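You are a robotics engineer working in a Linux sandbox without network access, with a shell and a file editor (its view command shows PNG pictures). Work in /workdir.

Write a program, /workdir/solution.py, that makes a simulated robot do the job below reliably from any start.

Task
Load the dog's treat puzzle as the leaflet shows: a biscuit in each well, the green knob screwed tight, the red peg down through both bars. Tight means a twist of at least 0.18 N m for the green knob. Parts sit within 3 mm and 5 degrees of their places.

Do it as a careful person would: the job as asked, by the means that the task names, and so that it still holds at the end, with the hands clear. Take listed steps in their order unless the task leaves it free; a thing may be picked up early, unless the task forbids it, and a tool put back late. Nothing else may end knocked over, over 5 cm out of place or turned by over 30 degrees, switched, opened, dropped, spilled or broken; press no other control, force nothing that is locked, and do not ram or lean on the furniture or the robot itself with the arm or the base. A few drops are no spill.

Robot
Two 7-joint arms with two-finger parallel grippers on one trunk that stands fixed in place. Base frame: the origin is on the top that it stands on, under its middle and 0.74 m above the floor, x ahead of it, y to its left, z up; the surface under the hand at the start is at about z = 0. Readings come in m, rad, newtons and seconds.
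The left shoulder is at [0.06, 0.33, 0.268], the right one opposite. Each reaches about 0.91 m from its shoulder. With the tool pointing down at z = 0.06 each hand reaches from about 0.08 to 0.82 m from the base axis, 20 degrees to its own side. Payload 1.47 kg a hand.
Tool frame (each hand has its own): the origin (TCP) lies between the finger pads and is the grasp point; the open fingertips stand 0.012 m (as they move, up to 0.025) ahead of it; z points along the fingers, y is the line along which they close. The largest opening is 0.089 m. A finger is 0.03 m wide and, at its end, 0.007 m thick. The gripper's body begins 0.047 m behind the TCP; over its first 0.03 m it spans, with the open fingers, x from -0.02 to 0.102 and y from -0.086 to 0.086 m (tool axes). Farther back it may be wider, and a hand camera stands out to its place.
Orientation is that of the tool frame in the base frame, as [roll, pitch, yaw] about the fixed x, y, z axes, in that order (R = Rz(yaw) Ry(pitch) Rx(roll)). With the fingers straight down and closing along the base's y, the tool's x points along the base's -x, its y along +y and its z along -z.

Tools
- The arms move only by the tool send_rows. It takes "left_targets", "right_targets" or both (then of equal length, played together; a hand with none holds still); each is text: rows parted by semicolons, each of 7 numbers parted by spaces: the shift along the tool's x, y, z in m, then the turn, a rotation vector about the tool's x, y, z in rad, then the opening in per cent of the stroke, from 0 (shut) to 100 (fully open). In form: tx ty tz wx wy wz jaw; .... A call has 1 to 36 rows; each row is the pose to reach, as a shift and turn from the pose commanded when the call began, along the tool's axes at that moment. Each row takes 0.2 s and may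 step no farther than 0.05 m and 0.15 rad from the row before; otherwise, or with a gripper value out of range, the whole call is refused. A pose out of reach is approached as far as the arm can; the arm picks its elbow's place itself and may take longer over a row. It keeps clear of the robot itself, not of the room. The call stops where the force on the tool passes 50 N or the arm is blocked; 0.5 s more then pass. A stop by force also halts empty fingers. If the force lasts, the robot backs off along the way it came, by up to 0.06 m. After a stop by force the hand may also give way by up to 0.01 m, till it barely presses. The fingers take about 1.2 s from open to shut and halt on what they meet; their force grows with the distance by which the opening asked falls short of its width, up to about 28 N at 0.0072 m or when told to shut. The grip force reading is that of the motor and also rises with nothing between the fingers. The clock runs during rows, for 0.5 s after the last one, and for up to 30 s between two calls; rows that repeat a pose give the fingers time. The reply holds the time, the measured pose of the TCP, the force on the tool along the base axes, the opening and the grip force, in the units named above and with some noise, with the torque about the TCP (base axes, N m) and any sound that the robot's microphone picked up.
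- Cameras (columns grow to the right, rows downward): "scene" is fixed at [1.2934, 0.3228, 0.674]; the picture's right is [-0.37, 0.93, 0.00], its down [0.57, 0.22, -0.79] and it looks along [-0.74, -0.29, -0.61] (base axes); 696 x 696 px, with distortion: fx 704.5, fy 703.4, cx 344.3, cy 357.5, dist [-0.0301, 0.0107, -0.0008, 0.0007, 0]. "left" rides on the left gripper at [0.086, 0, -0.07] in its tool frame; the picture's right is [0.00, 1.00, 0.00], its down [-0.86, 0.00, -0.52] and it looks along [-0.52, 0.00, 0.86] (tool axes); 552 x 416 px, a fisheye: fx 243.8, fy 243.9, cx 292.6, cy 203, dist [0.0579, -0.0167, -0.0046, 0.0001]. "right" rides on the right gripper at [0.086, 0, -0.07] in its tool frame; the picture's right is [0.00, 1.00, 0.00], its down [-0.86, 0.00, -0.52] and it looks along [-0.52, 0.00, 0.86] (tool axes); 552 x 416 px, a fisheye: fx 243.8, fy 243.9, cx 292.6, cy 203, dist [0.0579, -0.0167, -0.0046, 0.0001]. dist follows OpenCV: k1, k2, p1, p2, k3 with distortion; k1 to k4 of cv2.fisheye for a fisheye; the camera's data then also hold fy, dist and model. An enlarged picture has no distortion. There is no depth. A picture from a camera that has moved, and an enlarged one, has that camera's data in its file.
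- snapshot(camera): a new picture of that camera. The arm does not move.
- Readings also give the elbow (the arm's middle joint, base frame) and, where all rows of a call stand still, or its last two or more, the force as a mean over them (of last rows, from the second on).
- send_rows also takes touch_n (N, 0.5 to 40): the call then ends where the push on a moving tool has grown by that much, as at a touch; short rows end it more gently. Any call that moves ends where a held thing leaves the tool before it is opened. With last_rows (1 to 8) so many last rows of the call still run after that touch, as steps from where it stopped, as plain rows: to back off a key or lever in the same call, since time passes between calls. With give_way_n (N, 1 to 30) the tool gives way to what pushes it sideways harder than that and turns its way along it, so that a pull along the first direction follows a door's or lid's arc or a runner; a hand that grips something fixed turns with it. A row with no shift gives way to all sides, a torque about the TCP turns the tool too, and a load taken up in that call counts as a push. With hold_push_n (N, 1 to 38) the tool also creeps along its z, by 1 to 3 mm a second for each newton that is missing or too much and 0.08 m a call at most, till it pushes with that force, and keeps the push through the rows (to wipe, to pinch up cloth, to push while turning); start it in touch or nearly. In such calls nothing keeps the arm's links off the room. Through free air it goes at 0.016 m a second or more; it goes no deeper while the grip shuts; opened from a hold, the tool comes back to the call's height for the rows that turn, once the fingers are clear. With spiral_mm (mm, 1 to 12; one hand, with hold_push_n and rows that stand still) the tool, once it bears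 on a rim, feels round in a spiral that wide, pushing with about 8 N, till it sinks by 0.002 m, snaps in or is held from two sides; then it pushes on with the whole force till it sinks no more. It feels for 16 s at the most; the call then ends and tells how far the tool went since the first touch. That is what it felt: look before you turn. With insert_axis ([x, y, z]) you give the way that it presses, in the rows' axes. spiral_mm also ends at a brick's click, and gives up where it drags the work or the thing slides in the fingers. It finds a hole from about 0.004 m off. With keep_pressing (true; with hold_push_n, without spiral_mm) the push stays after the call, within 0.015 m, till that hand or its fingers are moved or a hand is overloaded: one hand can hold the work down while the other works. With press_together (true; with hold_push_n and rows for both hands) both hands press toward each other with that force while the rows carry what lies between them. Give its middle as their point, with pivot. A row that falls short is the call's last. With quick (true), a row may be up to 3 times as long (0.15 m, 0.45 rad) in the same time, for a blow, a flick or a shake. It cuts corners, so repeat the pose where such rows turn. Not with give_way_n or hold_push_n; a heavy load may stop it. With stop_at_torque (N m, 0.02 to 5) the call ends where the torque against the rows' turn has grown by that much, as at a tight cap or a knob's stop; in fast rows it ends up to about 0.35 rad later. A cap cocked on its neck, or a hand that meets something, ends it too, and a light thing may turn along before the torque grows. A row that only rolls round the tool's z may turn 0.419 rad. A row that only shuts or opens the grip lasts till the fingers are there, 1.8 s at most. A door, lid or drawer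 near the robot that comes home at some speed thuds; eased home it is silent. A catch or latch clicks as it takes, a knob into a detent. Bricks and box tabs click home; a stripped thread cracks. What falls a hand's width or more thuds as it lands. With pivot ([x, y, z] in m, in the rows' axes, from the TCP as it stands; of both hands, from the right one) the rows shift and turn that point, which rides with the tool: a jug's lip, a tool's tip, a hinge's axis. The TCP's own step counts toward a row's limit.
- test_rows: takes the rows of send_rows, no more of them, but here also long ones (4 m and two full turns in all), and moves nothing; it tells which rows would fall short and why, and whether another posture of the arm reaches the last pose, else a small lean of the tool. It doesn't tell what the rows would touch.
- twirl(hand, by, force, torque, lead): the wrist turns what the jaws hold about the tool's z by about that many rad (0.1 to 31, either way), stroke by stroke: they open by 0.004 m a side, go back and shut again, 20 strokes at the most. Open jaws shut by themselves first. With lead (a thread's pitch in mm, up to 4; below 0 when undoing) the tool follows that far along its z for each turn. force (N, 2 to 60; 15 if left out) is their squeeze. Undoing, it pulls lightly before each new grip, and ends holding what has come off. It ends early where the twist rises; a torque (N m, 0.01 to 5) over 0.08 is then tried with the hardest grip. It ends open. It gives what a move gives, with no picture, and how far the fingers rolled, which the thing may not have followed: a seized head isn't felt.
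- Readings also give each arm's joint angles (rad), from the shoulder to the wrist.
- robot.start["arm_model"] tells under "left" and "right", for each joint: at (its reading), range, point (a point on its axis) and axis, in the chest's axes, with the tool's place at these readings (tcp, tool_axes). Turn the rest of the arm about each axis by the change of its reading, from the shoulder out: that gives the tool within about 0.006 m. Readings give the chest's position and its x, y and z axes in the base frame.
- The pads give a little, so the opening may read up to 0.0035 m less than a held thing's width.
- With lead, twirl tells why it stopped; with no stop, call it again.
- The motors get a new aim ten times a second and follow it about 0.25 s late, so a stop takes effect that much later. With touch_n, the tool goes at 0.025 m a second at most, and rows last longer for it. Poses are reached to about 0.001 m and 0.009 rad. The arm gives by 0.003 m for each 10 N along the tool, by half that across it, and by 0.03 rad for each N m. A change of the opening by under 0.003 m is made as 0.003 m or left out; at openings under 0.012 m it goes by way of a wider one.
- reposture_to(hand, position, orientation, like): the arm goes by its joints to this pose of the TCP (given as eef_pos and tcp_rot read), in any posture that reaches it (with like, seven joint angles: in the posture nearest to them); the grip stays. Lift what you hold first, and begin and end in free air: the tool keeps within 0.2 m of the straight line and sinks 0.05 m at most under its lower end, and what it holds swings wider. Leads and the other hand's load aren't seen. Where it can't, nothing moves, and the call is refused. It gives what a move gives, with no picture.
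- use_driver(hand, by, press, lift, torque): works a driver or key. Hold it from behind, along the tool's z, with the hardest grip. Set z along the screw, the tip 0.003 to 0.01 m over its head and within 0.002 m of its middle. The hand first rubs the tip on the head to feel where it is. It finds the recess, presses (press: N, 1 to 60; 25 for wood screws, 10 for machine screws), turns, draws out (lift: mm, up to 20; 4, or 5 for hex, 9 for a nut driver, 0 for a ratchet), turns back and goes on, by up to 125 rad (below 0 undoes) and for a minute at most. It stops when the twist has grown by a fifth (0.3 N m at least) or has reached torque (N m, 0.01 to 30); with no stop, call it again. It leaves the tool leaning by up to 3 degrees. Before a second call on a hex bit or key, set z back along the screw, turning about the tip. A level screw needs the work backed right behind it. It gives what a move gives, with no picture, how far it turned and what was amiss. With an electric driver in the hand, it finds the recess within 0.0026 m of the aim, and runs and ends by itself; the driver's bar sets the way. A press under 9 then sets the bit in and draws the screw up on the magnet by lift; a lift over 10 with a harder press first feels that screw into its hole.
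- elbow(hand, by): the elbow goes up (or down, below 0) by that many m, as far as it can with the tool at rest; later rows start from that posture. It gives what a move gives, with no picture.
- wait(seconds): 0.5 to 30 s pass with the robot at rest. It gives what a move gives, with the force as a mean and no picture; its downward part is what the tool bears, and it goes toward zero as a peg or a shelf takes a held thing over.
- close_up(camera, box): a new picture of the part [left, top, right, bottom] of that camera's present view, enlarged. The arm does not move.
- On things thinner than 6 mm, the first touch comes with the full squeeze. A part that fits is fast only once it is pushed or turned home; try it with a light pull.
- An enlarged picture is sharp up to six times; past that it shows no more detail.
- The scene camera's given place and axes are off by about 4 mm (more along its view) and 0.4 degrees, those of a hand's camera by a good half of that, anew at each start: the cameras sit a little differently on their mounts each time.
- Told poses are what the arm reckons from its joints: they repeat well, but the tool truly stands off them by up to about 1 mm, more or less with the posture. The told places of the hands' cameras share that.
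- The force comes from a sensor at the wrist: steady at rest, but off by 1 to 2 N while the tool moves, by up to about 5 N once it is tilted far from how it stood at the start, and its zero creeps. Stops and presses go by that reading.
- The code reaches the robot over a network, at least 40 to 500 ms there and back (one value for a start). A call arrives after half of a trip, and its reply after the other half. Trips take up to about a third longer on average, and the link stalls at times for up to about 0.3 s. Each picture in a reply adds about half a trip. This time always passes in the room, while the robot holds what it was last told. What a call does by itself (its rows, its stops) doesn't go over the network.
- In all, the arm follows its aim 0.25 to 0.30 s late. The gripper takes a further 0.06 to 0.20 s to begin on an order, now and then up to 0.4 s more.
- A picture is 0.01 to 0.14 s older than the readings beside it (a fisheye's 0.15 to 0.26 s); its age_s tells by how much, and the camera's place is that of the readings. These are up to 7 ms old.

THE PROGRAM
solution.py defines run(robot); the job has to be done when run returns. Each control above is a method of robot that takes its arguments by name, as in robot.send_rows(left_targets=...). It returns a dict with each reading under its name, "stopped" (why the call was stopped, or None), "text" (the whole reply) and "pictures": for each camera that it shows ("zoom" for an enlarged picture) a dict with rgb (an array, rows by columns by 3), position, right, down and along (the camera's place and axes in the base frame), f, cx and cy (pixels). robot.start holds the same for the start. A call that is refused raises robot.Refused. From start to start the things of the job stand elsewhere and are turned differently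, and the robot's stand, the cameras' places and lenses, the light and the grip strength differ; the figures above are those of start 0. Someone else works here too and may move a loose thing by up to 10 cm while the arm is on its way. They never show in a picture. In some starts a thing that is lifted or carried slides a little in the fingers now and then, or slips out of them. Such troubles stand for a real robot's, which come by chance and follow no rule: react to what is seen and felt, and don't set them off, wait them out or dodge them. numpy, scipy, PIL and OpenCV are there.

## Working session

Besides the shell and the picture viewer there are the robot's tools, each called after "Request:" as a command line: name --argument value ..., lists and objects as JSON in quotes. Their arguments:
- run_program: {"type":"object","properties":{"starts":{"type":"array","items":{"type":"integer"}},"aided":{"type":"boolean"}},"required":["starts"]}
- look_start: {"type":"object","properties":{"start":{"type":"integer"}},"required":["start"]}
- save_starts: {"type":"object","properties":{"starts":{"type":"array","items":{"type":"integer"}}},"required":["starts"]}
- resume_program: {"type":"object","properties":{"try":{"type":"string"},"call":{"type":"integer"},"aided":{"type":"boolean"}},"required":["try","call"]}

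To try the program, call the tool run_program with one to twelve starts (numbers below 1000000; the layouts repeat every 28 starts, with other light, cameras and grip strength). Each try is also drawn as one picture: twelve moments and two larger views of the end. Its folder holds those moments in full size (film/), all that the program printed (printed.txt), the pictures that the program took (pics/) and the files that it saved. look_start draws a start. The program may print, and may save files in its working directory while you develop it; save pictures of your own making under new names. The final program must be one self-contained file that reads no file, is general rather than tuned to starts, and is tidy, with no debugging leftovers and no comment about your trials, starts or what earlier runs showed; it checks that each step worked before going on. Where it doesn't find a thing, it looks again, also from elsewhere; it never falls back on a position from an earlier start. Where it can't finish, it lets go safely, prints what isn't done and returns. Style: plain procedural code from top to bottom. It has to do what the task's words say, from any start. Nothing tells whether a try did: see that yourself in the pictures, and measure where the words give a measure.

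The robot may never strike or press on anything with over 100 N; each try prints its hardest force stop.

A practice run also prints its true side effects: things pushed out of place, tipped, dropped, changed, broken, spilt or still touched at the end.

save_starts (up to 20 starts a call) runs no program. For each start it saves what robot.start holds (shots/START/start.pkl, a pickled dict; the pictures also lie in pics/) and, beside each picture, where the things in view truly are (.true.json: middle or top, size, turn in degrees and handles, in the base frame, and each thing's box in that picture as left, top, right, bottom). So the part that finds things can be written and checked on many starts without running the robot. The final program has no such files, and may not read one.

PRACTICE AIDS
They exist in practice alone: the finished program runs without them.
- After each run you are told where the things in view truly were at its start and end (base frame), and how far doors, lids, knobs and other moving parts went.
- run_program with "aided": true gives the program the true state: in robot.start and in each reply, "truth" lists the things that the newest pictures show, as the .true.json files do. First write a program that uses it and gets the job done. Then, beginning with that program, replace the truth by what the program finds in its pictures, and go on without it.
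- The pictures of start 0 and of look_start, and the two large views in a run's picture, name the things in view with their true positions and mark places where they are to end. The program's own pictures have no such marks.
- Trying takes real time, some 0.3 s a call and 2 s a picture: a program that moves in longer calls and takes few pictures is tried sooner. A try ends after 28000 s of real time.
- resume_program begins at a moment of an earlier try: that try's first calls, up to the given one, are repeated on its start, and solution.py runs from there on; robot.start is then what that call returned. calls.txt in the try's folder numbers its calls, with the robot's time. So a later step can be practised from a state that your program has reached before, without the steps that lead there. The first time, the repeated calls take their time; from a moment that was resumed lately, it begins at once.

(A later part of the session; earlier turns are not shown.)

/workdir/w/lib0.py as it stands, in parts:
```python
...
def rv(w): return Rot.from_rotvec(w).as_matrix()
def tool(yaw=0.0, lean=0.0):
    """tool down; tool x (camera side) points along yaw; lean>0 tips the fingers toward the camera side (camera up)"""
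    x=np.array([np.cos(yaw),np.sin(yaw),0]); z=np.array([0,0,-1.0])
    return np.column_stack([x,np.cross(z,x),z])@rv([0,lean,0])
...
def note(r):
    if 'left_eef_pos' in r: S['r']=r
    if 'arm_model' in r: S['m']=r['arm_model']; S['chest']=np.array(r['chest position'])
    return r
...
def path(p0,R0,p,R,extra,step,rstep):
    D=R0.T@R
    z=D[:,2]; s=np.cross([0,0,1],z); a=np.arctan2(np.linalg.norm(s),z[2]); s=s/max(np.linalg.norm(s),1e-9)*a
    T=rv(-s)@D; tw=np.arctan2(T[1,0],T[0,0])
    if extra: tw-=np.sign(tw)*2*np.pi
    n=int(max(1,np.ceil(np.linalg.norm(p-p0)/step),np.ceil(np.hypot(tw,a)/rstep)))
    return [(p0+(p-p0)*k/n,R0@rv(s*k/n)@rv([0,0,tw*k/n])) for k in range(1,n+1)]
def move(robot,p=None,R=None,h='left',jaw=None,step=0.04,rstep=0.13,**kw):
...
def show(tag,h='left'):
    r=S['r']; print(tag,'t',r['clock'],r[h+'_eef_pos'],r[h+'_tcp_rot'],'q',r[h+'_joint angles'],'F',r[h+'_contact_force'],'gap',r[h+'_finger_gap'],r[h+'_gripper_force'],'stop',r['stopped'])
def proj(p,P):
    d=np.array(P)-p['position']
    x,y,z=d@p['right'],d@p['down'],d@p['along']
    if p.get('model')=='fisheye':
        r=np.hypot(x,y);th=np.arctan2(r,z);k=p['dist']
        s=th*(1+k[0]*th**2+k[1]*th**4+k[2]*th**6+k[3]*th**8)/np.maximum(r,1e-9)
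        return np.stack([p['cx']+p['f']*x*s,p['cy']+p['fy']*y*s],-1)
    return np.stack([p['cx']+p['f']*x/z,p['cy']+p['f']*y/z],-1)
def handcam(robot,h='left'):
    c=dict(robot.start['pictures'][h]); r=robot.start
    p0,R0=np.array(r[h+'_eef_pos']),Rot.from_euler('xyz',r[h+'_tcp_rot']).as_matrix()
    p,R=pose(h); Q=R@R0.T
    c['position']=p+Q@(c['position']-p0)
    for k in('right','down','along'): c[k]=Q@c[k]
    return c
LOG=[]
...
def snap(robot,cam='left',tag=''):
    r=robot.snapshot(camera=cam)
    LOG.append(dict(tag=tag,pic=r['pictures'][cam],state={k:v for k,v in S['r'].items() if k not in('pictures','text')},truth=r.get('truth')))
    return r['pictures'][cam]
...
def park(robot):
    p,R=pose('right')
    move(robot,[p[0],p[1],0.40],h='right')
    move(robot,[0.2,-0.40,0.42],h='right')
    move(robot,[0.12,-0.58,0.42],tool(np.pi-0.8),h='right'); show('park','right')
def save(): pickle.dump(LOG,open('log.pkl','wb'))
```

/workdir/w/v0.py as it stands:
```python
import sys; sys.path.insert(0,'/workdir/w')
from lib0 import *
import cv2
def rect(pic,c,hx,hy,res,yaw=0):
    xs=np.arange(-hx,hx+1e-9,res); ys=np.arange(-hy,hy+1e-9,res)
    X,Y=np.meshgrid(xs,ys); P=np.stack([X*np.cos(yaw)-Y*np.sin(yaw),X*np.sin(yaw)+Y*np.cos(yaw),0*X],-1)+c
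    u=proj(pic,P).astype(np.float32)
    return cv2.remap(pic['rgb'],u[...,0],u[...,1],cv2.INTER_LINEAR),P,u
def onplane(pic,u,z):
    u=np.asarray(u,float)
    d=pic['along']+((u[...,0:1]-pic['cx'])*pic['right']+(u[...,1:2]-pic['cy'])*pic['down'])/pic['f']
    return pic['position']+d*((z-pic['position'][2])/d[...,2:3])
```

View /workdir/w/m.png

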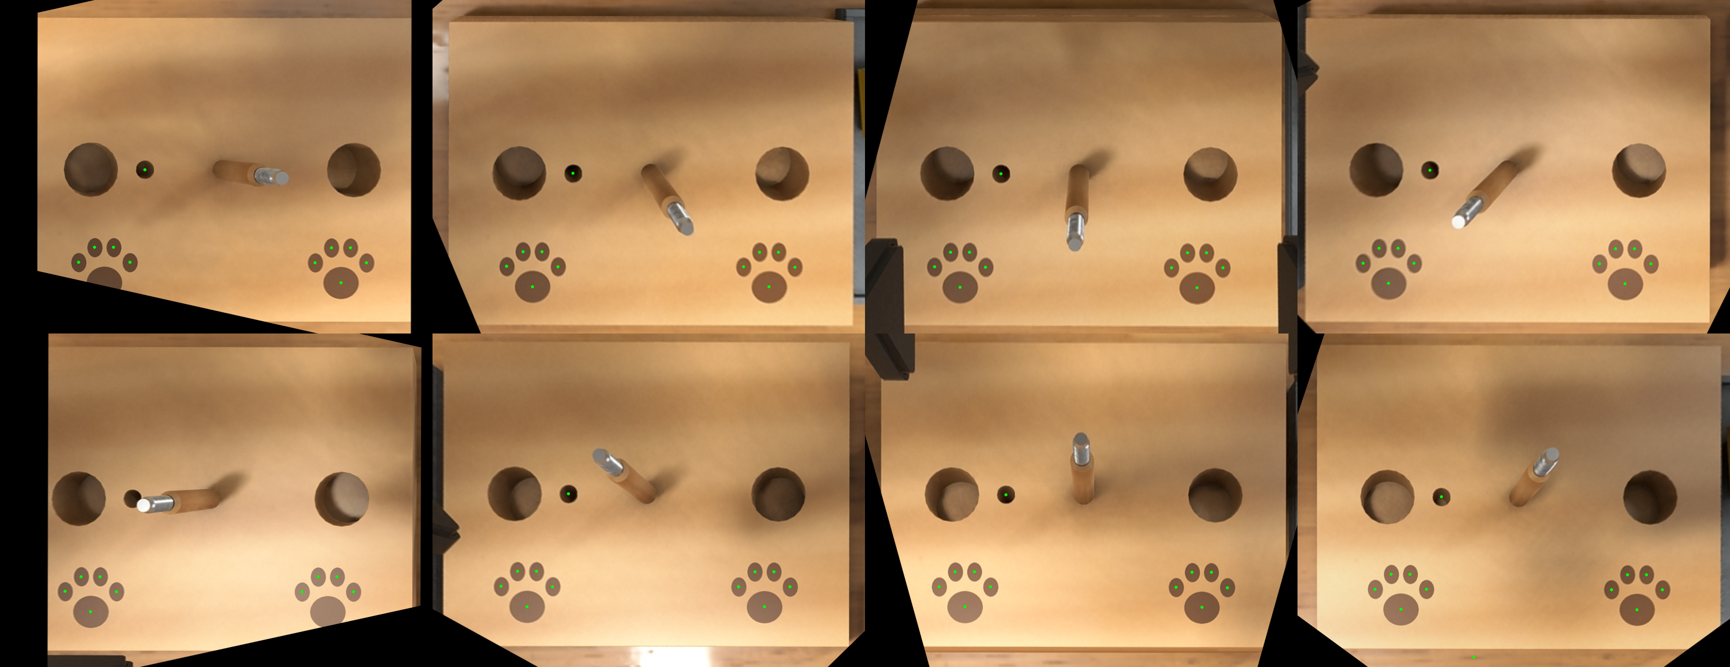

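```bash
cd /workdir; cat > w/geo.py <<'E'
import sys; sys.path.insert(0,'/workdir/w')
from v0 import *
from scipy.optimize import least_squares
from scipy.ndimage import gaussian_filter1d
L=pickle.load(open('runs/007_start3/log.pkl','rb'))
def cam(pic,x):
    A=np.column_stack([pic['right'],pic['down'],pic['along']]); c=dict(pic); c['position']=pic['position']+A@x[:3]; A=A@rv(x[3:6]); c['right'],c['down'],c['along']=A.T; return c
def edges(pic,P,N,w):
    s=np.linspace(-w,w,41); u=proj(pic,P[:,None]+N[:,None]*s[None,:,None]).astype(np.float32)
    I=cv2.remap(pic['rgb'].astype(np.float32),u[...,0],u[...,1],cv2.INTER_LINEAR,borderValue=(np.nan,)*3)
    g=np.linalg.norm(gaussian_filter1d(I,1.5,axis=1,order=1),axis=2); ok=np.isfinite(g).all(1); g=np.nan_to_num(g)
    k=g[:,1:-1].argmax(1)+1; i=np.arange(len(P)); a,b,c=g[i,k-1],g[i,k],g[i,k+1]
    d=s[k]+(s[1]-s[0])*0.5*(a-c)/np.minimum(a-2*b+c,-1e-6)
    return proj(pic,P+N*d[:,None]),ok&(b>1)&(np.abs(d)<w*0.9)
# ellipses: x,y,a,b
E0=[[-.078,0,.016,.016],[.078,0,.016,.016],[-.046,0,.0055,.0055]]
for sx in(-.071,.071):
    E0+=[[sx,.0675,.0105,.0095]]+[[sx+dx,dy,.0045,.0057] for dx,dy in((-.0155,.0555),(-.0057,.0465),(.0057,.0465),(.0155,.0555))]
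E0=np.array(E0); t=np.linspace(0,2*np.pi,32,endpoint=False)
def outline(E,c,z):
    P=np.concatenate([np.c_[c[0]+e[0]+e[2]*np.cos(t),c[1]+e[1]+e[3]*np.sin(t),z+0*t] for e in E])
    N=np.concatenate([np.c_[e[3]*np.cos(t),e[2]*np.sin(t),0*t] for e in E]); return P,N/np.linalg.norm(N,axis=1)[:,None]
V=L[:14]; x=np.r_[np.zeros(6),0.036,0.584,0.08,E0.ravel()]
for w in(0.005,0.003,0.002,0.0012,0.001):
    obs=[]
    for k,l in enumerate(V):
        c=[0.57,0.02] if k<8 else x[7:9]
        obs.append(edges(cam(l['pic'],x),*outline(x[9:].reshape(-1,4),c,x[6]),w))
    def res(x,split=False):
        out=[];E=x[9:].reshape(-1,4); idx=np.repeat(np.arange(len(E)),32)
        for k,l in enumerate(V):
            c=[0.57,0.02] if k<8 else x[7:9]; C=cam(l['pic'],x); u,ok=obs[k]
            Q=onplane(C,u,x[6]); q=Q[:,:2]-c-E[idx,:2]
            r=(np.hypot(q[:,0]/E[idx,2],q[:,1]/E[idx,3])-1)*E[idx,2:].mean(1)/(C['position'][2]-x[6])*200
            out.append(r[ok])
        return out if split else np.concatenate(out)
    s=least_squares(res,x,loss='cauchy',f_scale=w*150,x_scale=0.001); x=s.x
    print(w,np.round(x[:9]*1000,2),np.median(np.abs(s.fun)))
print(np.round(x[9:].reshape(-1,4)*1000,2))
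print([round(float(np.median(np.abs(r))),2) for r in res(x,True)])
np.save('w/x3.npy',x)
ims=[rect(cam(L[k]['pic'],x),c,0.115,0.03,0.00015,yaw)[0] for k,c,yaw in((14,[0.838,0.069,0.034],0),(14,[0.822,-0.021,0.026],-0.07),(6,[0.57,0.02,x[6]],0))]
from PIL import Image
Image.fromarray(np.vstack(ims)).save('w/m.png')
E
python3 w/geo.py
```

```text
0.005 [-1.6700e+00 -1.2700e+00 -2.3000e-01  9.9000e-01  1.0400e+00  1.6700e+00
  3.8410e+01  5.8442e+02  7.9810e+01] 0.14075103470122358
0.003 [-1.770e+00 -1.300e+00  1.300e-01  8.500e-01  1.520e+00  7.600e-01
  3.846e+01  5.844e+02  7.978e+01] 0.1216062344903936
0.002 [-1.8500e+00 -1.3200e+00  2.6000e-01  7.3000e-01  1.8500e+00 -6.0000e-02
  3.8490e+01  5.8435e+02  7.9760e+01] 0.12098100139411538
0.0012 [-1.9000e+00 -1.3600e+00  3.4000e-01  5.4000e-01  2.1100e+00 -8.2000e-01
  3.8510e+01  5.8432e+02  7.9780e+01] 0.12061790044781148
0.001 [-1.8700e+00 -1.3700e+00  3.5000e-01  4.7000e-01  2.0000e+00 -4.8000e-01
  3.8530e+01  5.8434e+02  7.9760e+01] 0.11749963662610857
[[-77.36  -0.22  15.87  15.89]
 [ 77.34   0.1   15.86  15.9 ]
 [-45.67  -0.17   5.28   5.32]
 [-69.71  66.14  10.39   9.35]
 [-84.75  54.34   4.42   5.58]
 [-75.28  45.6    4.41   5.6 ]
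 [-64.1   45.62   4.33   5.55]
 [-54.58  54.43   4.38   5.59]
 [ 69.47  66.55  10.35   9.36]
 [ 54.44  54.77   4.41   5.57]
 [ 63.9   46.01   4.42   5.56]
 [ 75.1   46.04   4.37   5.53]
 [ 84.6   54.85   4.41   5.58]]
[0.06, 0.1, 0.15, 0.11, 0.09, 0.32, 0.07, 0.21, 0.25, 0.14, 0.12, 0.07, 0.13, 0.11]
```

View /workdir/w/m.png

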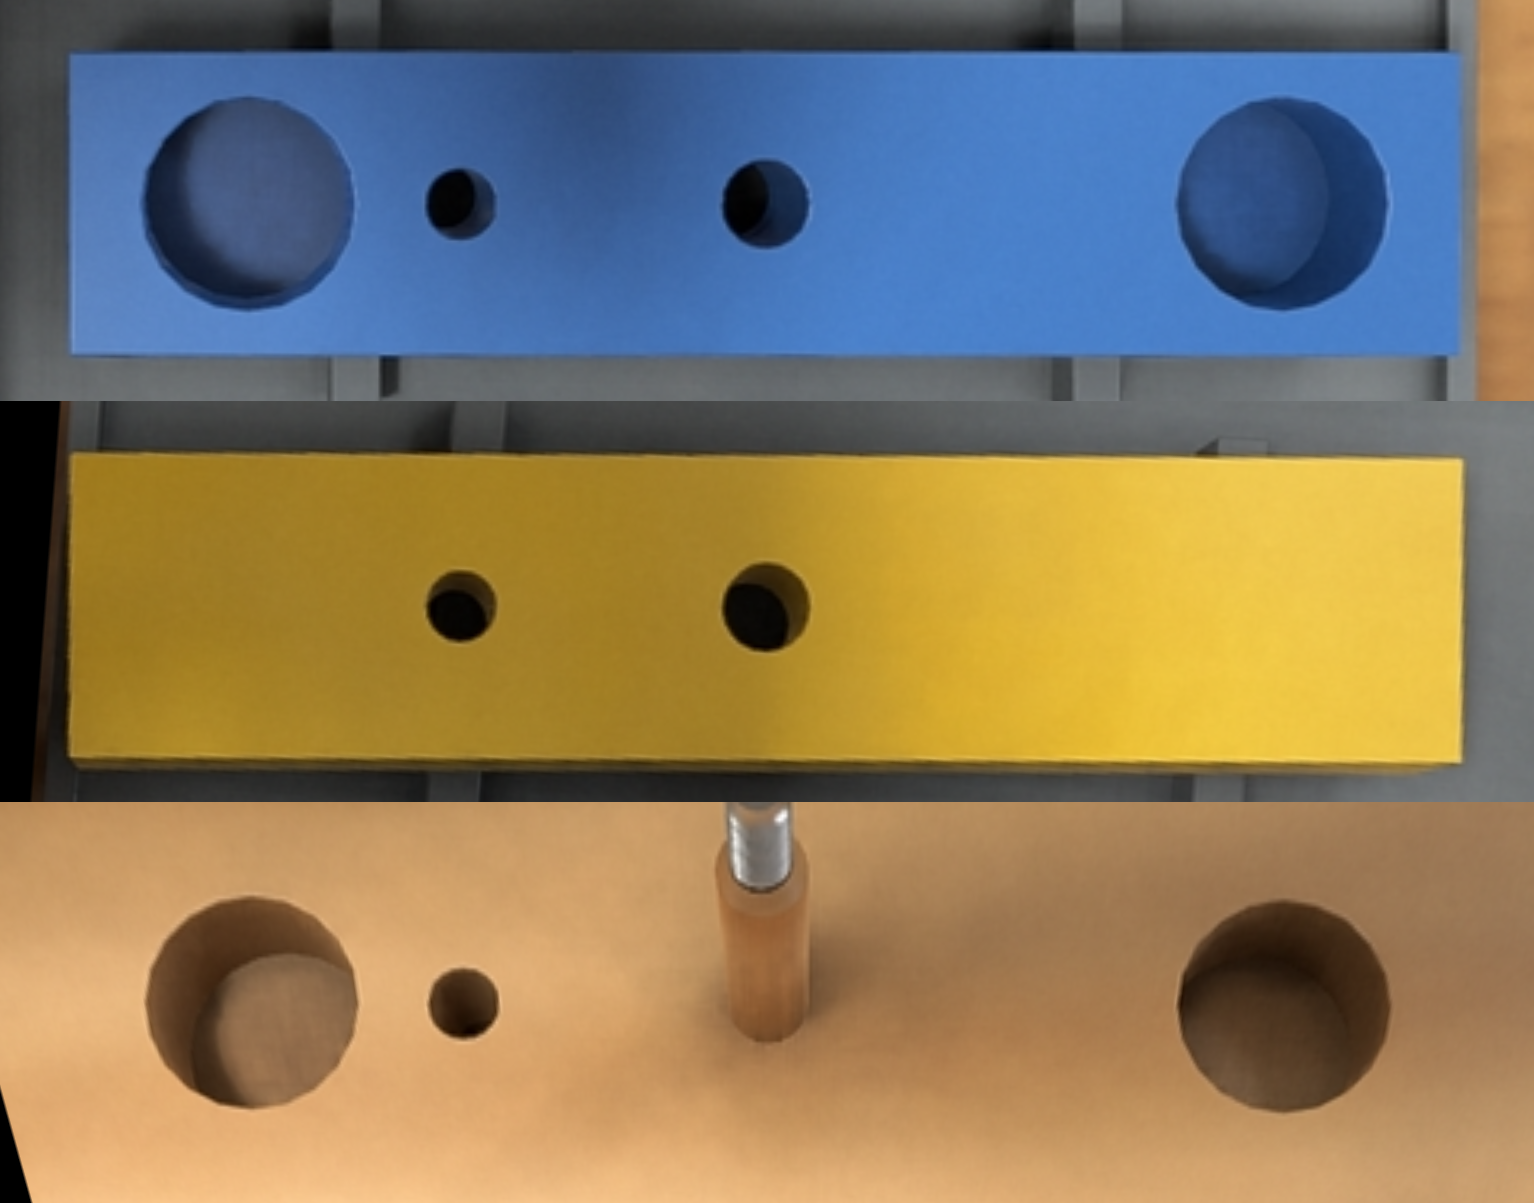

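```bash
cd /workdir; cat w/lib0.py > solution.py; cat >> solution.py <<'E'
def aim(T,dist,yaw,lean):
    R=tool(yaw,lean); d=R@[-0.28,0,0.96]
    return np.array(T)-d*dist-R@[0.086,0,-0.07],R
def zoomsq(robot,T,half,tag):
    c=handcam(robot); u=proj(c,np.array(T)); h=c['f']*np.arctan(half/np.linalg.norm(np.array(T)-c['position']))
    r=robot.close_up(camera='left',box=[int(max(0,u[0]-h)),int(max(0,u[1]-h)),int(min(552,u[0]+h)),int(min(416,u[1]+h))])
    LOG.append(dict(tag=tag,T=T,pic=r['pictures']['zoom'],truth=r.get('truth')))
    return r.get('truth')
def run(robot):
    note(robot.start)
    park(robot)
    things=[]
    for T,lean in (([0.24,0.14,0],0),([0.24,-0.12,0],0),([0.52,-0.05,0],0.3),([0.84,0.0,0],0.75),([0.56,0.2,0],0.3)):
        p,R=aim(T,0.37,0,lean); move(robot,p,R); move(robot,p,R); show('s')
        things+=zoomsq(robot,T,0.19,'survey'); snap(robot,tag='fish')
    done=[]
    for t in things:
        if t['name'] in('dog biscuit','red peg','green knob') and t['centre'] not in done:
            done.append(t['centre']); c=np.array(t['centre'])
            yaw=0 if c[1]>-0.1 else 1.2
            p,R=aim(c,0.19,yaw,0); move(robot,p,R); move(robot,p,R)
            zoomsq(robot,c,0.06,t['name'])
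    save()
E
```

```text
(no output)
```

Request:
run_program --starts '[0,2,5,14,21,22,26,24]' --aided true

```text
start 0: the program ran to its end; ended at 50 s after 42 calls; force stops 0; side effects: none; picture: runs/008_start0/film.png
truly, at the start (base frame, m): treat puzzle base middle [0.582, 0.007, 0.042], turned 176.0 degrees; blue bar middle [0.855, 0.065, 0.024], turned 180.0 degrees; yellow bar middle [0.834, -0.063, 0.018], turned 148.0 degrees; dog biscuit middle [0.279, -0.176, 0.007], turned -161.0 degrees; dog biscuit middle [0.17, 0.071, 0.007], turned 119.0 degrees; dog biscuit middle [0.24, 0.005, 0.013], turned -149.0 degrees; dog biscuit middle [0.277, 0.062, 0.013], turned -180.0 degrees; red peg middle [0.292, -0.033, 0.014], turned 166.0 degrees; green knob middle [0.34, -0.052, 0.019], turned -165.0 degrees; treat puzzle leaflet middle [0.543, -0.245, 0.133], turned -179.0 degrees; coffee maker water tank middle [0.552, -0.49, 0.277], turned 90.0 degrees; biscuit board middle [0.31, 0.02, 0.014], turned 180.0 degrees; capsule coffee maker cord middle [0.44, -0.543, 0.189]; capsule coffee maker socket switch middle [0.398, -0.554, 0.309], turned to 9.0 degrees (shut -9.0, open 9.0); capsule coffee maker middle [0.65, -0.49, 0.285], turned 90.0 degrees; capsule coffee maker plug middle [0.406, -0.58, 0.275], turned 90.0 degrees
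truly, at the end (base frame, m): treat puzzle base middle [0.582, 0.007, 0.042], turned 176.0 degrees; blue bar middle [0.855, 0.065, 0.024], turned 180.0 degrees; yellow bar middle [0.834, -0.063, 0.018], turned 148.0 degrees; dog biscuit middle [0.279, -0.176, 0.007], turned -161.0 degrees; dog biscuit middle [0.17, 0.071, 0.007], turned 119.0 degrees; dog biscuit middle [0.24, 0.005, 0.013], turned -149.0 degrees; dog biscuit middle [0.277, 0.062, 0.013], turned -180.0 degrees; red peg middle [0.292, -0.033, 0.014], turned 166.0 degrees; green knob middle [0.34, -0.052, 0.019], turned -165.0 degrees; biscuit board middle [0.31, 0.02, 0.014], turned 180.0 degrees; capsule coffee maker socket switch middle [0.398, -0.554, 0.309], turned to 9.0 degrees (shut -9.0, open 9.0); treat puzzle leaflet middle [0.543, -0.246, 0.133], turned -179.0 degrees; capsule coffee maker plug middle [0.406, -0.58, 0.275], turned 90.0 degrees; capsule coffee maker cord middle [0.44, -0.543, 0.189]
truly, parts that move: capsule coffee maker socket switch turns from -9 (shut) to 9 (open) degrees: 9 at the start, 9 to 9 on the way, 9 at the end
park t 6.7 [0.1214, -0.5787, 0.4204] [-3.14, -0.003, 2.34] q [0.574, -1.307, -0.51, 1.943, -0.71, 2.337, -2.447] F [-0.3, 0.3, -0.1] gap 0.0887 0.0 stop None
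s t 14.0 [0.2578, 0.1398, 0.2859] [3.135, -0.003, -0.007] q [0.222, -0.796, 0.387, 2.477, 0.281, 1.421, 0.452] F [0.2, 0.2, 0.2] gap 0.0887 0.0 stop None
s t 19.1 [0.2574, -0.1203, 0.2848] [-3.14, 0.0, 0.002] q [0.155, 0.087, 1.042, 1.822, -0.079, 1.278, 1.22] F [0.3, 0.0, 0.2] gap 0.0887 0.1 stop None
s t 22.4 [0.4526, -0.0495, 0.2773] [3.14, -0.298, -0.002] q [0.035, 0.117, 0.852, 1.868, -0.37, 1.03, 1.038] F [0.3, 0.1, 0.1] gap 0.0887 0.0 stop None
s t 25.9 [0.6585, 0.0001, 0.2218] [-3.14, -0.752, 0.0] q [0.101, 0.457, 0.552, 1.747, -1.196, 0.63, 1.415] F [0.3, 0.1, -0.2] gap 0.0887 0.1 stop None
s t 29.4 [0.4925, 0.2005, 0.2777] [3.142, -0.298, 0.0] q [-0.199, -0.333, 0.482, 2.29, 0.094, 0.864, 0.23] F [0.2, 0.0, -0.1] gap 0.0887 0.1 stop None

start 2: the program ran to its end; ended at 48 s after 42 calls; force stops 0; side effects: none; picture: runs/008_start2/film.png
truly, at the start (base frame, m): treat puzzle base middle [0.587, -0.009, 0.042], turned -178.0 degrees; blue bar middle [0.855, 0.065, 0.024], turned 180.0 degrees; yellow bar middle [0.855, -0.025, 0.02], turned 180.0 degrees; dog biscuit middle [0.37, 0.08, 0.013], turned 180.0 degrees; dog biscuit middle [0.246, -0.125, 0.007], turned 7.0 degrees; dog biscuit middle [0.123, 0.029, 0.007], turned 6.0 degrees; dog biscuit middle [0.37, 0.02, 0.013], turned 180.0 degrees; red peg middle [0.269, -0.056, 0.039], turned 122.0 degrees; green knob middle [0.345, -0.04, 0.019], turned 180.0 degrees; coffee maker water tank middle [0.552, -0.49, 0.277], turned 90.0 degrees; treat puzzle leaflet middle [0.632, -0.264, 0.133], turned 179.0 degrees; biscuit board middle [0.31, 0.02, 0.014], turned 180.0 degrees; capsule coffee maker cord middle [0.44, -0.543, 0.189]; capsule coffee maker middle [0.65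, -0.49, 0.285], turned 90.0 degrees; coffee maker lid middle [0.721, -0.49, 0.399], turned to -0.0 degrees (shut 0.0, open 85.0)
truly, at the end (base frame, m): treat puzzle base middle [0.587, -0.009, 0.042], turned -178.0 degrees; blue bar middle [0.855, 0.065, 0.024], turned 180.0 degrees; yellow bar middle [0.855, -0.025, 0.02], turned 180.0 degrees; dog biscuit middle [0.37, 0.08, 0.013], turned 180.0 degrees; dog biscuit middle [0.246, -0.125, 0.007], turned 7.0 degrees; dog biscuit middle [0.123, 0.029, 0.007], turned 6.0 degrees; dog biscuit middle [0.37, 0.02, 0.013], turned 180.0 degrees; red peg middle [0.269, -0.056, 0.039], turned 122.0 degrees; green knob middle [0.345, -0.04, 0.019], turned 180.0 degrees; biscuit board middle [0.31, 0.02, 0.014], turned 180.0 degrees; treat puzzle leaflet middle [0.632, -0.264, 0.133], turned 179.0 degrees; capsule coffee maker cord middle [0.44, -0.543, 0.189]
truly, parts that move: coffee maker lid turns from 0 (shut) to 85 (open) degrees: -0 at the start, -0 to -0 on the way, -0 at the end
park t 5.4 [0.1191, -0.5792, 0.4208] [3.138, -0.003, 2.339] q [0.726, -1.386, -0.459, 1.915, -0.738, 2.445, -2.314] F [-0.1, -0.3, 0.0] gap 0.0888 0.1 stop None
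s t 12.5 [0.2577, 0.1397, 0.2856] [3.138, 0.0, 0.0] q [0.201, -0.796, 0.403, 2.475, 0.291, 1.426, 0.449] F [0.3, 0.5, 0.1] gap 0.0888 0.1 stop None
s t 16.0 [0.2581, -0.1194, 0.2844] [-3.138, -0.005, 0.005] q [0.124, 0.087, 1.073, 1.826, -0.087, 1.276, 1.227] F [0.0, 0.1, -0.1] gap 0.0888 0.2 stop None
s t 19.2 [0.4518, -0.0495, 0.278] [3.136, -0.304, 0.004] q [0.007, 0.113, 0.881, 1.874, -0.374, 1.025, 1.049] F [-0.6, 0.5, -0.2] gap 0.0888 0.1 stop None
s t 23.1 [0.6588, 0.0007, 0.2205] [-3.135, -0.749, -0.001] q [0.086, 0.466, 0.574, 1.742, -1.201, 0.646, 1.414] F [-0.3, 0.7, -0.9] gap 0.0888 0.0 stop None
s t 26.6 [0.4922, 0.2012, 0.278] [-3.14, -0.302, 0.005] q [-0.23, -0.344, 0.508, 2.293, 0.106, 0.862, 0.227] F [-0.4, 0.0, 0.0] gap 0.0888 0.0 stop None

start 5: the program ran to its end; ended at 42 s after 42 calls; force stops 0; side effects: none; picture: runs/008_start5/film.png
truly, at the start (base frame, m): treat puzzle base middle [0.576, 0.003, 0.042], turned 179.0 degrees; blue bar middle [0.86, 0.07, 0.024], turned 178.0 degrees; yellow bar middle [0.857, -0.02, 0.02], turned 178.0 degrees; dog biscuit middle [0.657, 0.151, 0.007], turned 157.0 degrees; dog biscuit middle [0.174, 0.005, 0.007], turned -59.0 degrees; dog biscuit middle [0.117, -0.004, 0.007], turned 108.0 degrees; dog biscuit middle [0.26, 0.049, 0.013], turned -66.0 degrees; red peg middle [0.302, -0.046, 0.014], turned -57.0 degrees; green knob middle [0.359, -0.031, 0.019], turned -45.0 degrees; biscuit board middle [0.31, 0.02, 0.014], turned -180.0 degrees; treat puzzle leaflet middle [0.597, -0.245, 0.133], turned -178.0 degrees; coffee maker water tank middle [0.552, -0.49, 0.277], turned 90.0 degrees; capsule coffee maker socket switch middle [0.398, -0.554, 0.309], turned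 to 9.0 degrees (shut -9.0, open 9.0); capsule coffee maker cord middle [0.44, -0.543, 0.189]
truly, at the end (base frame, m): treat puzzle base middle [0.576, 0.003, 0.042], turned 179.0 degrees; blue bar middle [0.86, 0.07, 0.024], turned 178.0 degrees; yellow bar middle [0.857, -0.02, 0.02], turned 178.0 degrees; dog biscuit middle [0.657, 0.151, 0.007], turned 157.0 degrees; dog biscuit middle [0.174, 0.005, 0.007], turned -59.0 degrees; dog biscuit middle [0.117, -0.004, 0.007], turned 108.0 degrees; dog biscuit middle [0.26, 0.049, 0.013], turned -66.0 degrees; red peg middle [0.302, -0.046, 0.014], turned -57.0 degrees; green knob middle [0.359, -0.031, 0.019], turned -45.0 degrees; biscuit board middle [0.31, 0.02, 0.014], turned -180.0 degrees; capsule coffee maker socket switch middle [0.398, -0.554, 0.309], turned to 9.0 degrees (shut -9.0, open 9.0); capsule coffee maker plug middle [0.406, -0.58, 0.275], turned 90.0 degrees; treat puzzle leaflet middle [0.597, -0.245, 0.133], turned -178.0 degrees; capsule coffee maker cord middle [0.44, -0.543, 0.189]
truly, parts that move: capsule coffee maker socket switch turns from -9 (shut) to 9 (open) degrees: 9 at the start, 9 to 9 on the way, 9 at the end
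park t 6.5 [0.1195, -0.5804, 0.4194] [-3.141, -0.004, 2.34] q [0.459, -1.255, -0.539, 1.958, -0.684, 2.264, -2.546] F [0.0, 0.0, -0.5] gap 0.0887 0.1 stop None
s t 13.5 [0.2582, 0.1401, 0.2854] [-3.138, -0.002, -0.002] q [0.414, -0.744, 0.258, 2.48, 0.173, 1.393, 0.572] F [0.2, 0.1, 0.0] gap 0.0887 0.1 stop None
s t 18.1 [0.2572, -0.1207, 0.2853] [3.136, 0.004, 0.0] q [0.445, 0.058, 0.731, 1.827, -0.035, 1.267, 1.185] F [0.3, 0.2, -0.1] gap 0.0887 0.1 stop None
s t 20.9 [0.4518, -0.0498, 0.2782] [-3.141, -0.305, -0.005] q [0.307, 0.087, 0.565, 1.876, -0.328, 1.012, 1.011] F [-0.4, -0.1, -0.2] gap 0.0887 0.1 stop None
s t 24.0 [0.6584, -0.0004, 0.2213] [-3.14, -0.75, -0.005] q [0.323, 0.414, 0.276, 1.759, -1.056, 0.541, 1.353] F [-1.8, 0.0, -0.2] gap 0.0887 0.1 stop None
s t 27.0 [0.4927, 0.2002, 0.2786] [-3.141, -0.298, 0.0] q [0.077, -0.302, 0.232, 2.288, -0.026, 0.864, 0.323] F [-0.7, 0.0, -0.1] gap 0.0887 0.0 stop None

start 14: the program crashed; ended at 46 s after 35 calls; force stops 0; side effects: none; picture: runs/008_start14/film.png
truly, at the start (base frame, m): treat puzzle base middle [0.57, 0.02, 0.042], turned 180.0 degrees; blue bar middle [0.855, 0.065, 0.024], turned 180.0 degrees; yellow bar middle [0.814, -0.069, 0.018], turned 14.0 degrees; dog biscuit middle [0.173, 0.217, 0.007], turned -54.0 degrees; dog biscuit middle [0.661, 0.147, 0.007], turned 81.0 degrees; dog biscuit middle [0.286, -0.206, 0.007], turned 23.0 degrees; dog biscuit middle [0.37, 0.02, 0.013], turned 180.0 degrees; red peg middle [0.287, 0.014, 0.014], turned -180.0 degrees; green knob middle [0.345, -0.04, 0.019], turned 180.0 degrees; biscuit board middle [0.31, 0.02, 0.014], turned 180.0 degrees; treat puzzle leaflet middle [0.582, -0.248, 0.133], turned 177.0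 degrees; coffee maker water tank middle [0.552, -0.49, 0.277], turned 90.0 degrees; capsule coffee maker socket switch middle [0.398, -0.554, 0.309], turned to 9.0 degrees (shut -9.0, open 9.0); coffee maker brew button middle [0.625, -0.46, 0.372], slid to -0.0 (shut 0.0, open 0.003); capsule coffee maker cord middle [0.44, -0.543, 0.189]; capsule coffee maker plug middle [0.406, -0.58, 0.275], turned 90.0 degrees
truly, at the end (base frame, m): treat puzzle base middle [0.57, 0.02, 0.042], turned 180.0 degrees; blue bar middle [0.855, 0.065, 0.024], turned 180.0 degrees; yellow bar middle [0.814, -0.069, 0.018], turned 14.0 degrees; dog biscuit middle [0.173, 0.217, 0.007], turned -54.0 degrees; dog biscuit middle [0.661, 0.147, 0.007], turned 81.0 degrees; dog biscuit middle [0.286, -0.206, 0.007], turned 23.0 degrees; dog biscuit middle [0.37, 0.02, 0.013], turned 180.0 degrees; red peg middle [0.287, 0.014, 0.014], turned -180.0 degrees; green knob middle [0.345, -0.04, 0.019], turned 180.0 degrees; treat puzzle leaflet middle [0.582, -0.248, 0.133], turned 177.0 degrees; biscuit board middle [0.31, 0.02, 0.014], turned 180.0 degrees; capsule coffee maker socket switch middle [0.398, -0.554, 0.309], turned to 9.0 degrees (shut -9.0, open 9.0); capsule coffee maker plug middle [0.406, -0.58, 0.275], turned 90.0 degrees; capsule coffee maker cord middle [0.44, -0.543, 0.189]; bar board middle [0.855, 0.02, 0.007], turned 180.0 degrees; coffee maker water tank middle [0.552, -0.49, 0.277], turned 90.0 degrees
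truly, parts that move: capsule coffee maker socket switch turns from -9 (shut) to 9 (open) degrees: 9 at the start, 9 to 9 on the way, 9 at the end; coffee maker brew button slides from 0 (shut) to 3 (open) mm: -0 at the start, -0 to -0 on the way, -0 at the end; coffee maker power button slides from 0 (shut) to 3 (open) mm: -0 at the start, -0 to -0 on the way, -0 at the end
park t 6.0 [0.12, -0.5802, 0.4194] [3.138, 0.001, 2.344] q [0.534, -1.299, -0.518, 1.95, -0.705, 2.311, -2.485] F [-0.1, 0.1, 0.0] gap 0.0888 0.0 stop None
s t 13.2 [0.2577, 0.1411, 0.2851] [3.14, 0.0, 0.0] q [0.862, -0.723, -0.075, 2.487, -0.049, 1.374, 0.817] F [0.0, 0.0, 0.2] gap 0.0888 0.2 stop None
s t 18.0 [0.2566, -0.1204, 0.2852] [-3.14, 0.0, 0.0] q [0.949, 0.045, 0.215, 1.822, -0.01, 1.276, 1.168] F [0.0, -0.1, 0.0] gap 0.0888 0.0 stop None
s t 21.0 [0.4521, -0.0503, 0.2769] [-3.142, -0.3, -0.002] q [0.775, 0.079, 0.079, 1.873, -0.274, 1.005, 0.977] F [0.1, 0.2, -0.1] gap 0.0888 0.2 stop None
s t 24.0 [0.659, 0.0, 0.2203] [-3.14, -0.752, 0.003] q [0.75, 0.407, -0.227, 1.789, -0.794, 0.417, 1.225] F [0.0, 0.4, -0.1] gap 0.0888 0.1 stop None
s t 27.3 [0.4927, 0.2005, 0.2775] [3.138, -0.295, 0.002] q [0.552, -0.297, -0.206, 2.285, -0.204, 0.878, 0.457] F [0.0, -0.1, -0.2] gap 0.0888 0.0 stop None
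Traceback (most recent call last):
  File "solution.py", line 116, in run
    zoomsq(robot,c,0.06,t['name'])
    ~~~~~~^^^^^^^^^^^^^^^^^^^^^^^^
  File "solution.py", line 100, in zoomsq
    r=robot.close_up(camera='left',box=[int(max(0,u[0]-h)),int(max(0,u[1]-h)),int(min(552,u[0]+h)),int(min(416,u[1]+h))])
Refused: -4 is not a number from 0 to 416

start 21: the program ran to its end; ended at 63 s after 42 calls; force stops 0; side effects: none; picture: runs/008_start21/film.png
truly, at the start (base frame, m): treat puzzle base middle [0.584, -0.006, 0.042], turned -174.0 degrees; blue bar middle [0.855, 0.065, 0.024], turned 180.0 degrees; yellow bar middle [0.855, -0.025, 0.02], turned 180.0 degrees; dog biscuit middle [0.118, 0.017, 0.007], turned 137.0 degrees; dog biscuit middle [0.296, -0.196, 0.007], turned 130.0 degrees; dog biscuit middle [0.33, -0.118, 0.007], turned -12.0 degrees; dog biscuit middle [0.37, 0.02, 0.013], turned 180.0 degrees; red peg middle [0.26, -0.035, 0.039], turned 180.0 degrees; green knob middle [0.345, -0.04, 0.019], turned 180.0 degrees; treat puzzle leaflet middle [0.592, -0.251, 0.133], turned 175.0 degrees; coffee maker water tank middle [0.552, -0.49, 0.277], turned 90.0 degrees; capsule coffee maker cord middle [0.44, -0.543, 0.189]; capsule coffee maker middle [0.65, -0.49, 0.285], turned 90.0 degrees; biscuit board middle [0.31, 0.02, 0.014], turned 180.0 degrees; coffee maker lid middle [0.721, -0.49, 0.399], turned to -0.0 degrees (shut 0.0, open 85.0)
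truly, at the end (base frame, m): treat puzzle base middle [0.584, -0.006, 0.042], turned -174.0 degrees; blue bar middle [0.855, 0.065, 0.024], turned 180.0 degrees; yellow bar middle [0.855, -0.025, 0.02], turned 180.0 degrees; dog biscuit middle [0.118, 0.017, 0.007], turned 137.0 degrees; dog biscuit middle [0.296, -0.196, 0.007], turned 130.0 degrees; dog biscuit middle [0.33, -0.118, 0.007], turned -12.0 degrees; dog biscuit middle [0.37, 0.02, 0.013], turned 180.0 degrees; red peg middle [0.26, -0.035, 0.039], turned 180.0 degrees; green knob middle [0.345, -0.04, 0.019], turned 180.0 degrees; biscuit board middle [0.31, 0.02, 0.014], turned 180.0 degrees; treat puzzle leaflet middle [0.592, -0.251, 0.133], turned 175.0 degrees; capsule coffee maker cord middle [0.44, -0.543, 0.189]
truly, parts that move: coffee maker lid turns from 0 (shut) to 85 (open) degrees: -0 at the start, -0 to -0 on the way, -0 at the end
park t 6.7 [0.1199, -0.5806, 0.4205] [-3.141, 0.0, 2.339] q [0.81, -1.422, -0.426, 1.902, -0.757, 2.503, -2.244] F [0.1, 0.1, 0.1] gap 0.0888 0.2 stop None
s t 14.7 [0.2572, 0.1397, 0.285] [-3.14, 0.0, 0.0] q [0.6, -0.723, 0.124, 2.485, 0.082, 1.377, 0.677] F [0.0, 0.0, -0.1] gap 0.0888 0.0 stop None
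s t 20.5 [0.2579, -0.1204, 0.2856] [-3.138, 0.0, -0.002] q [0.665, 0.056, 0.504, 1.819, -0.028, 1.278, 1.176] F [-0.2, 0.1, 0.3] gap 0.0888 0.1 stop None
s t 25.8 [0.4516, -0.0502, 0.2772] [-3.14, -0.3, 0.0] q [0.513, 0.084, 0.353, 1.871, -0.304, 1.016, 1.0] F [-0.1, 0.2, 0.3] gap 0.0888 0.1 stop None
s t 31.3 [0.6587, -0.0002, 0.2207] [-3.138, -0.752, -0.004] q [0.482, 0.401, 0.086, 1.77, -0.97, 0.492, 1.318] F [0.3, 0.2, -0.1] gap 0.0888 0.0 stop None
s t 36.1 [0.4927, 0.2001, 0.278] [3.138, -0.292, 0.002] q [0.258, -0.29, 0.063, 2.285, -0.091, 0.871, 0.372] F [0.0, 0.1, -0.1] gap 0.0888 0.0 stop None

start 22: the program ran to its end; ended at 50 s after 42 calls; force stops 0; side effects: none; picture: runs/008_start22/film.png
truly, at the start (base frame, m): treat puzzle base middle [0.589, -0.002, 0.042], turned 179.0 degrees; blue bar middle [0.86, 0.057, 0.024], turned 176.0 degrees; yellow bar middle [0.854, -0.033, 0.02], turned 176.0 degrees; dog biscuit middle [0.37, 0.08, 0.013], turned 180.0 degrees; dog biscuit middle [0.169, -0.118, 0.007], turned -55.0 degrees; dog biscuit middle [0.237, 0.046, 0.013], turned 113.0 degrees; dog biscuit middle [0.37, 0.02, 0.013], turned 180.0 degrees; red peg middle [0.298, -0.01, 0.014], turned 78.0 degrees; green knob middle [0.345, -0.04, 0.019], turned 180.0 degrees; treat puzzle leaflet middle [0.571, -0.258, 0.133], turned 176.0 degrees; biscuit board middle [0.31, 0.02, 0.014], turned 180.0 degrees; coffee maker water tank middle [0.552, -0.49, 0.277], turned 90.0 degrees; coffee maker brew button middle [0.625, -0.46, 0.372], slid to -0.0 (shut 0.0, open 0.003); capsule coffee maker cord middle [0.44, -0.543, 0.189]; capsule coffee maker plug middle [0.406, -0.58, 0.275], turned 90.0 degrees; coffee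 maker power button middle [0.625, -0.52, 0.372], slid to -0.0 (shut 0.0, open 0.003)
truly, at the end (base frame, m): treat puzzle base middle [0.589, -0.002, 0.042], turned 179.0 degrees; blue bar middle [0.86, 0.057, 0.024], turned 176.0 degrees; yellow bar middle [0.854, -0.033, 0.02], turned 176.0 degrees; dog biscuit middle [0.37, 0.08, 0.013], turned 180.0 degrees; dog biscuit middle [0.237, 0.046, 0.013], turned 113.0 degrees; dog biscuit middle [0.37, 0.02, 0.013], turned 180.0 degrees; red peg middle [0.298, -0.01, 0.014], turned 78.0 degrees; green knob middle [0.345, -0.04, 0.019], turned 180.0 degrees; biscuit board middle [0.31, 0.02, 0.014], turned 180.0 degrees; capsule coffee maker plug middle [0.406, -0.58, 0.275], turned 90.0 degrees; treat puzzle leaflet middle [0.571, -0.258, 0.133], turned 176.0 degrees; capsule coffee maker cord middle [0.44, -0.543, 0.189]
truly, parts that move: coffee maker brew button slides from 0 (shut) to 3 (open) mm: -0 at the start, -0 to -0 on the way, -0 at the end; coffee maker power button slides from 0 (shut) to 3 (open) mm: -0 at the start, -0 to -0 on the way, -0 at the end
park t 5.3 [0.1203, -0.58, 0.422] [-3.136, -0.002, 2.337] q [0.586, -1.312, -0.504, 1.936, -0.717, 2.349, -2.44] F [-0.2, 0.4, 0.8] gap 0.0888 0.0 stop None
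s t 12.6 [0.2576, 0.1395, 0.2859] [-3.14, 0.0, 0.0] q [0.199, -0.794, 0.407, 2.47, 0.288, 1.429, 0.45] F [0.2, 0.2, -0.1] gap 0.0888 0.0 stop None
s t 17.7 [0.2574, -0.121, 0.285] [-3.138, -0.005, 0.0] q [0.129, 0.098, 1.075, 1.819, -0.096, 1.279, 1.23] F [0.0, 0.3, -0.2] gap 0.0888 0.1 stop None
s t 21.1 [0.4525, -0.0495, 0.2782] [3.138, -0.3, 0.0] q [0.007, 0.117, 0.881, 1.869, -0.374, 1.028, 1.044] F [0.3, 0.0, 0.0] gap 0.0888 0.1 stop None
s t 24.5 [0.6591, 0.0006, 0.22] [3.138, -0.75, 0.002] q [0.075, 0.466, 0.581, 1.747, -1.21, 0.634, 1.419] F [0.1, 0.0, -0.2] gap 0.0888 0.1 stop None
s t 28.1 [0.4926, 0.2008, 0.2773] [-3.14, -0.295, -0.002] q [-0.229, -0.337, 0.506, 2.286, 0.106, 0.867, 0.218] F [0.1, -0.1, -0.3] gap 0.0888 0.0 stop None

start 26: the program ran to its end; ended at 46 s after 42 calls; force stops 0; side effects: none; picture: runs/008_start26/film.png
truly, at the start (base frame, m): treat puzzle base middle [0.57, 0.02, 0.042], turned 180.0 degrees; blue bar middle [0.821, 0.079, 0.024], turned -25.0 degrees; yellow bar middle [0.855, -0.025, 0.02], turned -180.0 degrees; dog biscuit middle [0.317, -0.209, 0.007], turned -80.0 degrees; dog biscuit middle [0.31, 0.08, 0.013], turned -180.0 degrees; dog biscuit middle [0.154, -0.089, 0.007], turned 68.0 degrees; dog biscuit middle [0.37, 0.02, 0.013], turned -180.0 degrees; red peg middle [0.273, -0.06, 0.016], turned -31.0 degrees; green knob middle [0.345, -0.04, 0.019], turned -180.0 degrees; biscuit board middle [0.31, 0.02, 0.014], turned -180.0 degrees; treat puzzle leaflet middle [0.565, -0.259, 0.133], turned 178.0 degrees; coffee maker water tank middle [0.552, -0.49, 0.277], turned 90.0 degrees; capsule coffee maker cord middle [0.44, -0.543, 0.189]; coffee maker power button middle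 [0.625, -0.52, 0.372], slid to -0.0 (shut 0.0, open 0.003)
truly, at the end (base frame, m): treat puzzle base middle [0.57, 0.02, 0.042], turned 180.0 degrees; blue bar middle [0.821, 0.079, 0.024], turned -25.0 degrees; yellow bar middle [0.855, -0.025, 0.02], turned -180.0 degrees; dog biscuit middle [0.317, -0.209, 0.007], turned -80.0 degrees; dog biscuit middle [0.31, 0.08, 0.013], turned -180.0 degrees; dog biscuit middle [0.154, -0.089, 0.007], turned 68.0 degrees; dog biscuit middle [0.37, 0.02, 0.013], turned -180.0 degrees; red peg middle [0.273, -0.06, 0.016], turned -31.0 degrees; green knob middle [0.345, -0.04, 0.019], turned -180.0 degrees; biscuit board middle [0.31, 0.02, 0.014], turned -180.0 degrees; treat puzzle leaflet middle [0.56, -0.286, 0.133], turned -175.0 degrees; capsule coffee maker cord middle [0.44, -0.543, 0.189]
truly, parts that move: coffee maker power button slides from 0 (shut) to 3 (open) mm: -0 at the start, -0 to -0 on the way, -0 at the end
park t 5.5 [0.1196, -0.5799, 0.4205] [-3.14, -0.004, 2.343] q [0.59, -1.318, -0.504, 1.937, -0.716, 2.353, -2.438] F [0.1, -0.1, -0.1] gap 0.0888 0.0 stop None
s t 12.5 [0.2583, 0.1399, 0.285] [3.138, 0.003, -0.003] q [0.529, -0.728, 0.171, 2.484, 0.12, 1.379, 0.63] F [0.0, -0.1, 0.3] gap 0.0888 0.0 stop None
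s t 16.3 [0.2577, -0.1201, 0.2853] [-3.14, 0.004, -0.003] q [0.581, 0.056, 0.592, 1.82, -0.03, 1.278, 1.176] F [0.2, -0.1, 0.1] gap 0.0888 0.2 stop None
s t 19.8 [0.4528, -0.0506, 0.2775] [3.14, -0.302, 0.0] q [0.433, 0.087, 0.433, 1.873, -0.312, 1.009, 1.004] F [0.0, 0.2, 0.2] gap 0.0888 0.0 stop None
s t 23.5 [0.6586, 0.0002, 0.2212] [-3.14, -0.752, -0.002] q [0.419, 0.405, 0.161, 1.766, -1.009, 0.511, 1.335] F [0.2, 0.1, 0.5] gap 0.0888 0.0 stop None
s t 26.5 [0.493, 0.1999, 0.2774] [3.142, -0.296, 0.004] q [0.182, -0.293, 0.138, 2.288, -0.068, 0.864, 0.358] F [0.2, 0.0, 0.5] gap 0.0888 0.0 stop None

start 24: the program ran to its end; ended at 59 s after 42 calls; force stops 0; side effects: none; picture: runs/008_start24/film.png
truly, at the start (base frame, m): treat puzzle base middle [0.575, -0.015, 0.042], turned -177.0 degrees; blue bar middle [0.847, 0.056, 0.024], turned 178.0 degrees; yellow bar middle [0.844, -0.034, 0.02], turned 178.0 degrees; dog biscuit middle [0.154, 0.109, 0.007], turned 58.0 degrees; dog biscuit middle [0.171, -0.046, 0.007], turned 55.0 degrees; dog biscuit middle [0.264, 0.088, 0.013], turned 159.0 degrees; dog biscuit middle [0.37, 0.02, 0.013], turned 180.0 degrees; red peg middle [0.269, -0.067, 0.014], turned -96.0 degrees; green knob middle [0.345, -0.04, 0.019], turned 180.0 degrees; biscuit board middle [0.31, 0.02, 0.014], turned 180.0 degrees; treat puzzle leaflet middle [0.615, -0.271, 0.133], turned -180.0 degrees; coffee maker water tank middle [0.552, -0.49, 0.277], turned 90.0 degrees; capsule coffee maker socket switch middle [0.398, -0.554, 0.309], turned to 9.0 degrees (shut -9.0, open 9.0); coffee maker brew button middle [0.625, -0.46, 0.372], slid to -0.0 (shut 0.0, open 0.003); capsule coffee maker cord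 middle [0.44, -0.543, 0.189]; capsule coffee maker plug middle [0.406, -0.58, 0.275], turned 90.0 degrees
truly, at the end (base frame, m): treat puzzle base middle [0.575, -0.015, 0.042], turned -177.0 degrees; blue bar middle [0.847, 0.056, 0.024], turned 178.0 degrees; yellow bar middle [0.844, -0.034, 0.02], turned 178.0 degrees; dog biscuit middle [0.154, 0.109, 0.007], turned 58.0 degrees; dog biscuit middle [0.171, -0.046, 0.007], turned 55.0 degrees; dog biscuit middle [0.264, 0.088, 0.013], turned 159.0 degrees; dog biscuit middle [0.37, 0.02, 0.013], turned 180.0 degrees; red peg middle [0.269, -0.067, 0.014], turned -96.0 degrees; green knob middle [0.345, -0.04, 0.019], turned 180.0 degrees; biscuit board middle [0.31, 0.02, 0.014], turned 180.0 degrees; capsule coffee maker socket switch middle [0.398, -0.554, 0.309], turned to 9.0 degrees (shut -9.0, open 9.0); capsule coffee maker plug middle [0.406, -0.58, 0.275], turned 90.0 degrees; treat puzzle leaflet middle [0.615, -0.271, 0.133], turned -180.0 degrees; capsule coffee maker cord middle [0.44, -0.543, 0.189]
truly, parts that move: capsule coffee maker socket switch turns from -9 (shut) to 9 (open) degrees: 9 at the start, 9 to 9 on the way, 9 at the end; coffee maker brew button slides from 0 (shut) to 3 (open) mm: -0 at the start, -0 to -0 on the way, -0 at the end
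park t 6.2 [0.1192, -0.5806, 0.4207] [-3.14, 0.0, 2.339] q [0.553, -1.304, -0.513, 1.943, -0.71, 2.328, -2.466] F [0.7, 0.0, -0.4] gap 0.0887 0.0 stop None
s t 14.1 [0.2581, 0.1398, 0.2851] [3.141, 0.004, -0.002] q [0.206, -0.789, 0.4, 2.471, 0.284, 1.428, 0.452] F [0.2, -0.3, 0.4] gap 0.0887 0.0 stop None
s t 18.5 [0.2584, -0.1191, 0.2842] [3.14, -0.005, 0.002] q [0.126, 0.079, 1.066, 1.833, -0.077, 1.267, 1.215] F [-0.2, -0.2, 0.2] gap 0.0887 0.1 stop None
s t 22.8 [0.4532, -0.0496, 0.2782] [-3.137, -0.302, -0.002] q [0.019, 0.126, 0.876, 1.861, -0.386, 1.038, 1.052] F [1.0, 0.0, -0.1] gap 0.0887 0.0 stop None
s t 27.8 [0.6584, -0.0006, 0.2208] [3.131, -0.747, 0.009] q [0.082, 0.463, 0.572, 1.747, -1.196, 0.63, 1.415] F [1.7, 0.7, 0.3] gap 0.0887 0.0 stop None
s t 33.1 [0.4935, 0.1997, 0.2776] [-3.14, -0.295, 0.0] q [-0.215, -0.33, 0.496, 2.285, 0.096, 0.867, 0.23] F [0.7, 0.4, -0.1] gap 0.0887 0.0 stop None
```

```bash
cd /workdir; tail -12 runs/008_start14/calls.txt | cut -c1-150; python3 - <<'E'
import pickle,numpy as np
from PIL import Image
rows=[]
for s in (0,2,5,21,22,26,24):
    L=pickle.load(open(f'runs/008_start{s}/log.pkl','rb'))
    rows.append([l['pic']['rgb'] for l in L if l['tag']=='survey'])
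Image.fromarray(np.vstack([np.hstack(r) for r in rows[:5]])).resize((1700,1700),Image.LANCZOS).save('w/m.png')
E
```

```text
23 27.4 s close_up
24 27.6 s snapshot
25 30.9 s send_rows
26 31.7 s send_rows
27 31.9 s close_up
28 35.2 s send_rows
29 36.0 s send_rows
30 36.1 s close_up
31 38.8 s send_rows
32 39.6 s send_rows
33 42.6 s send_rows
34 45.8 s send_rows
```

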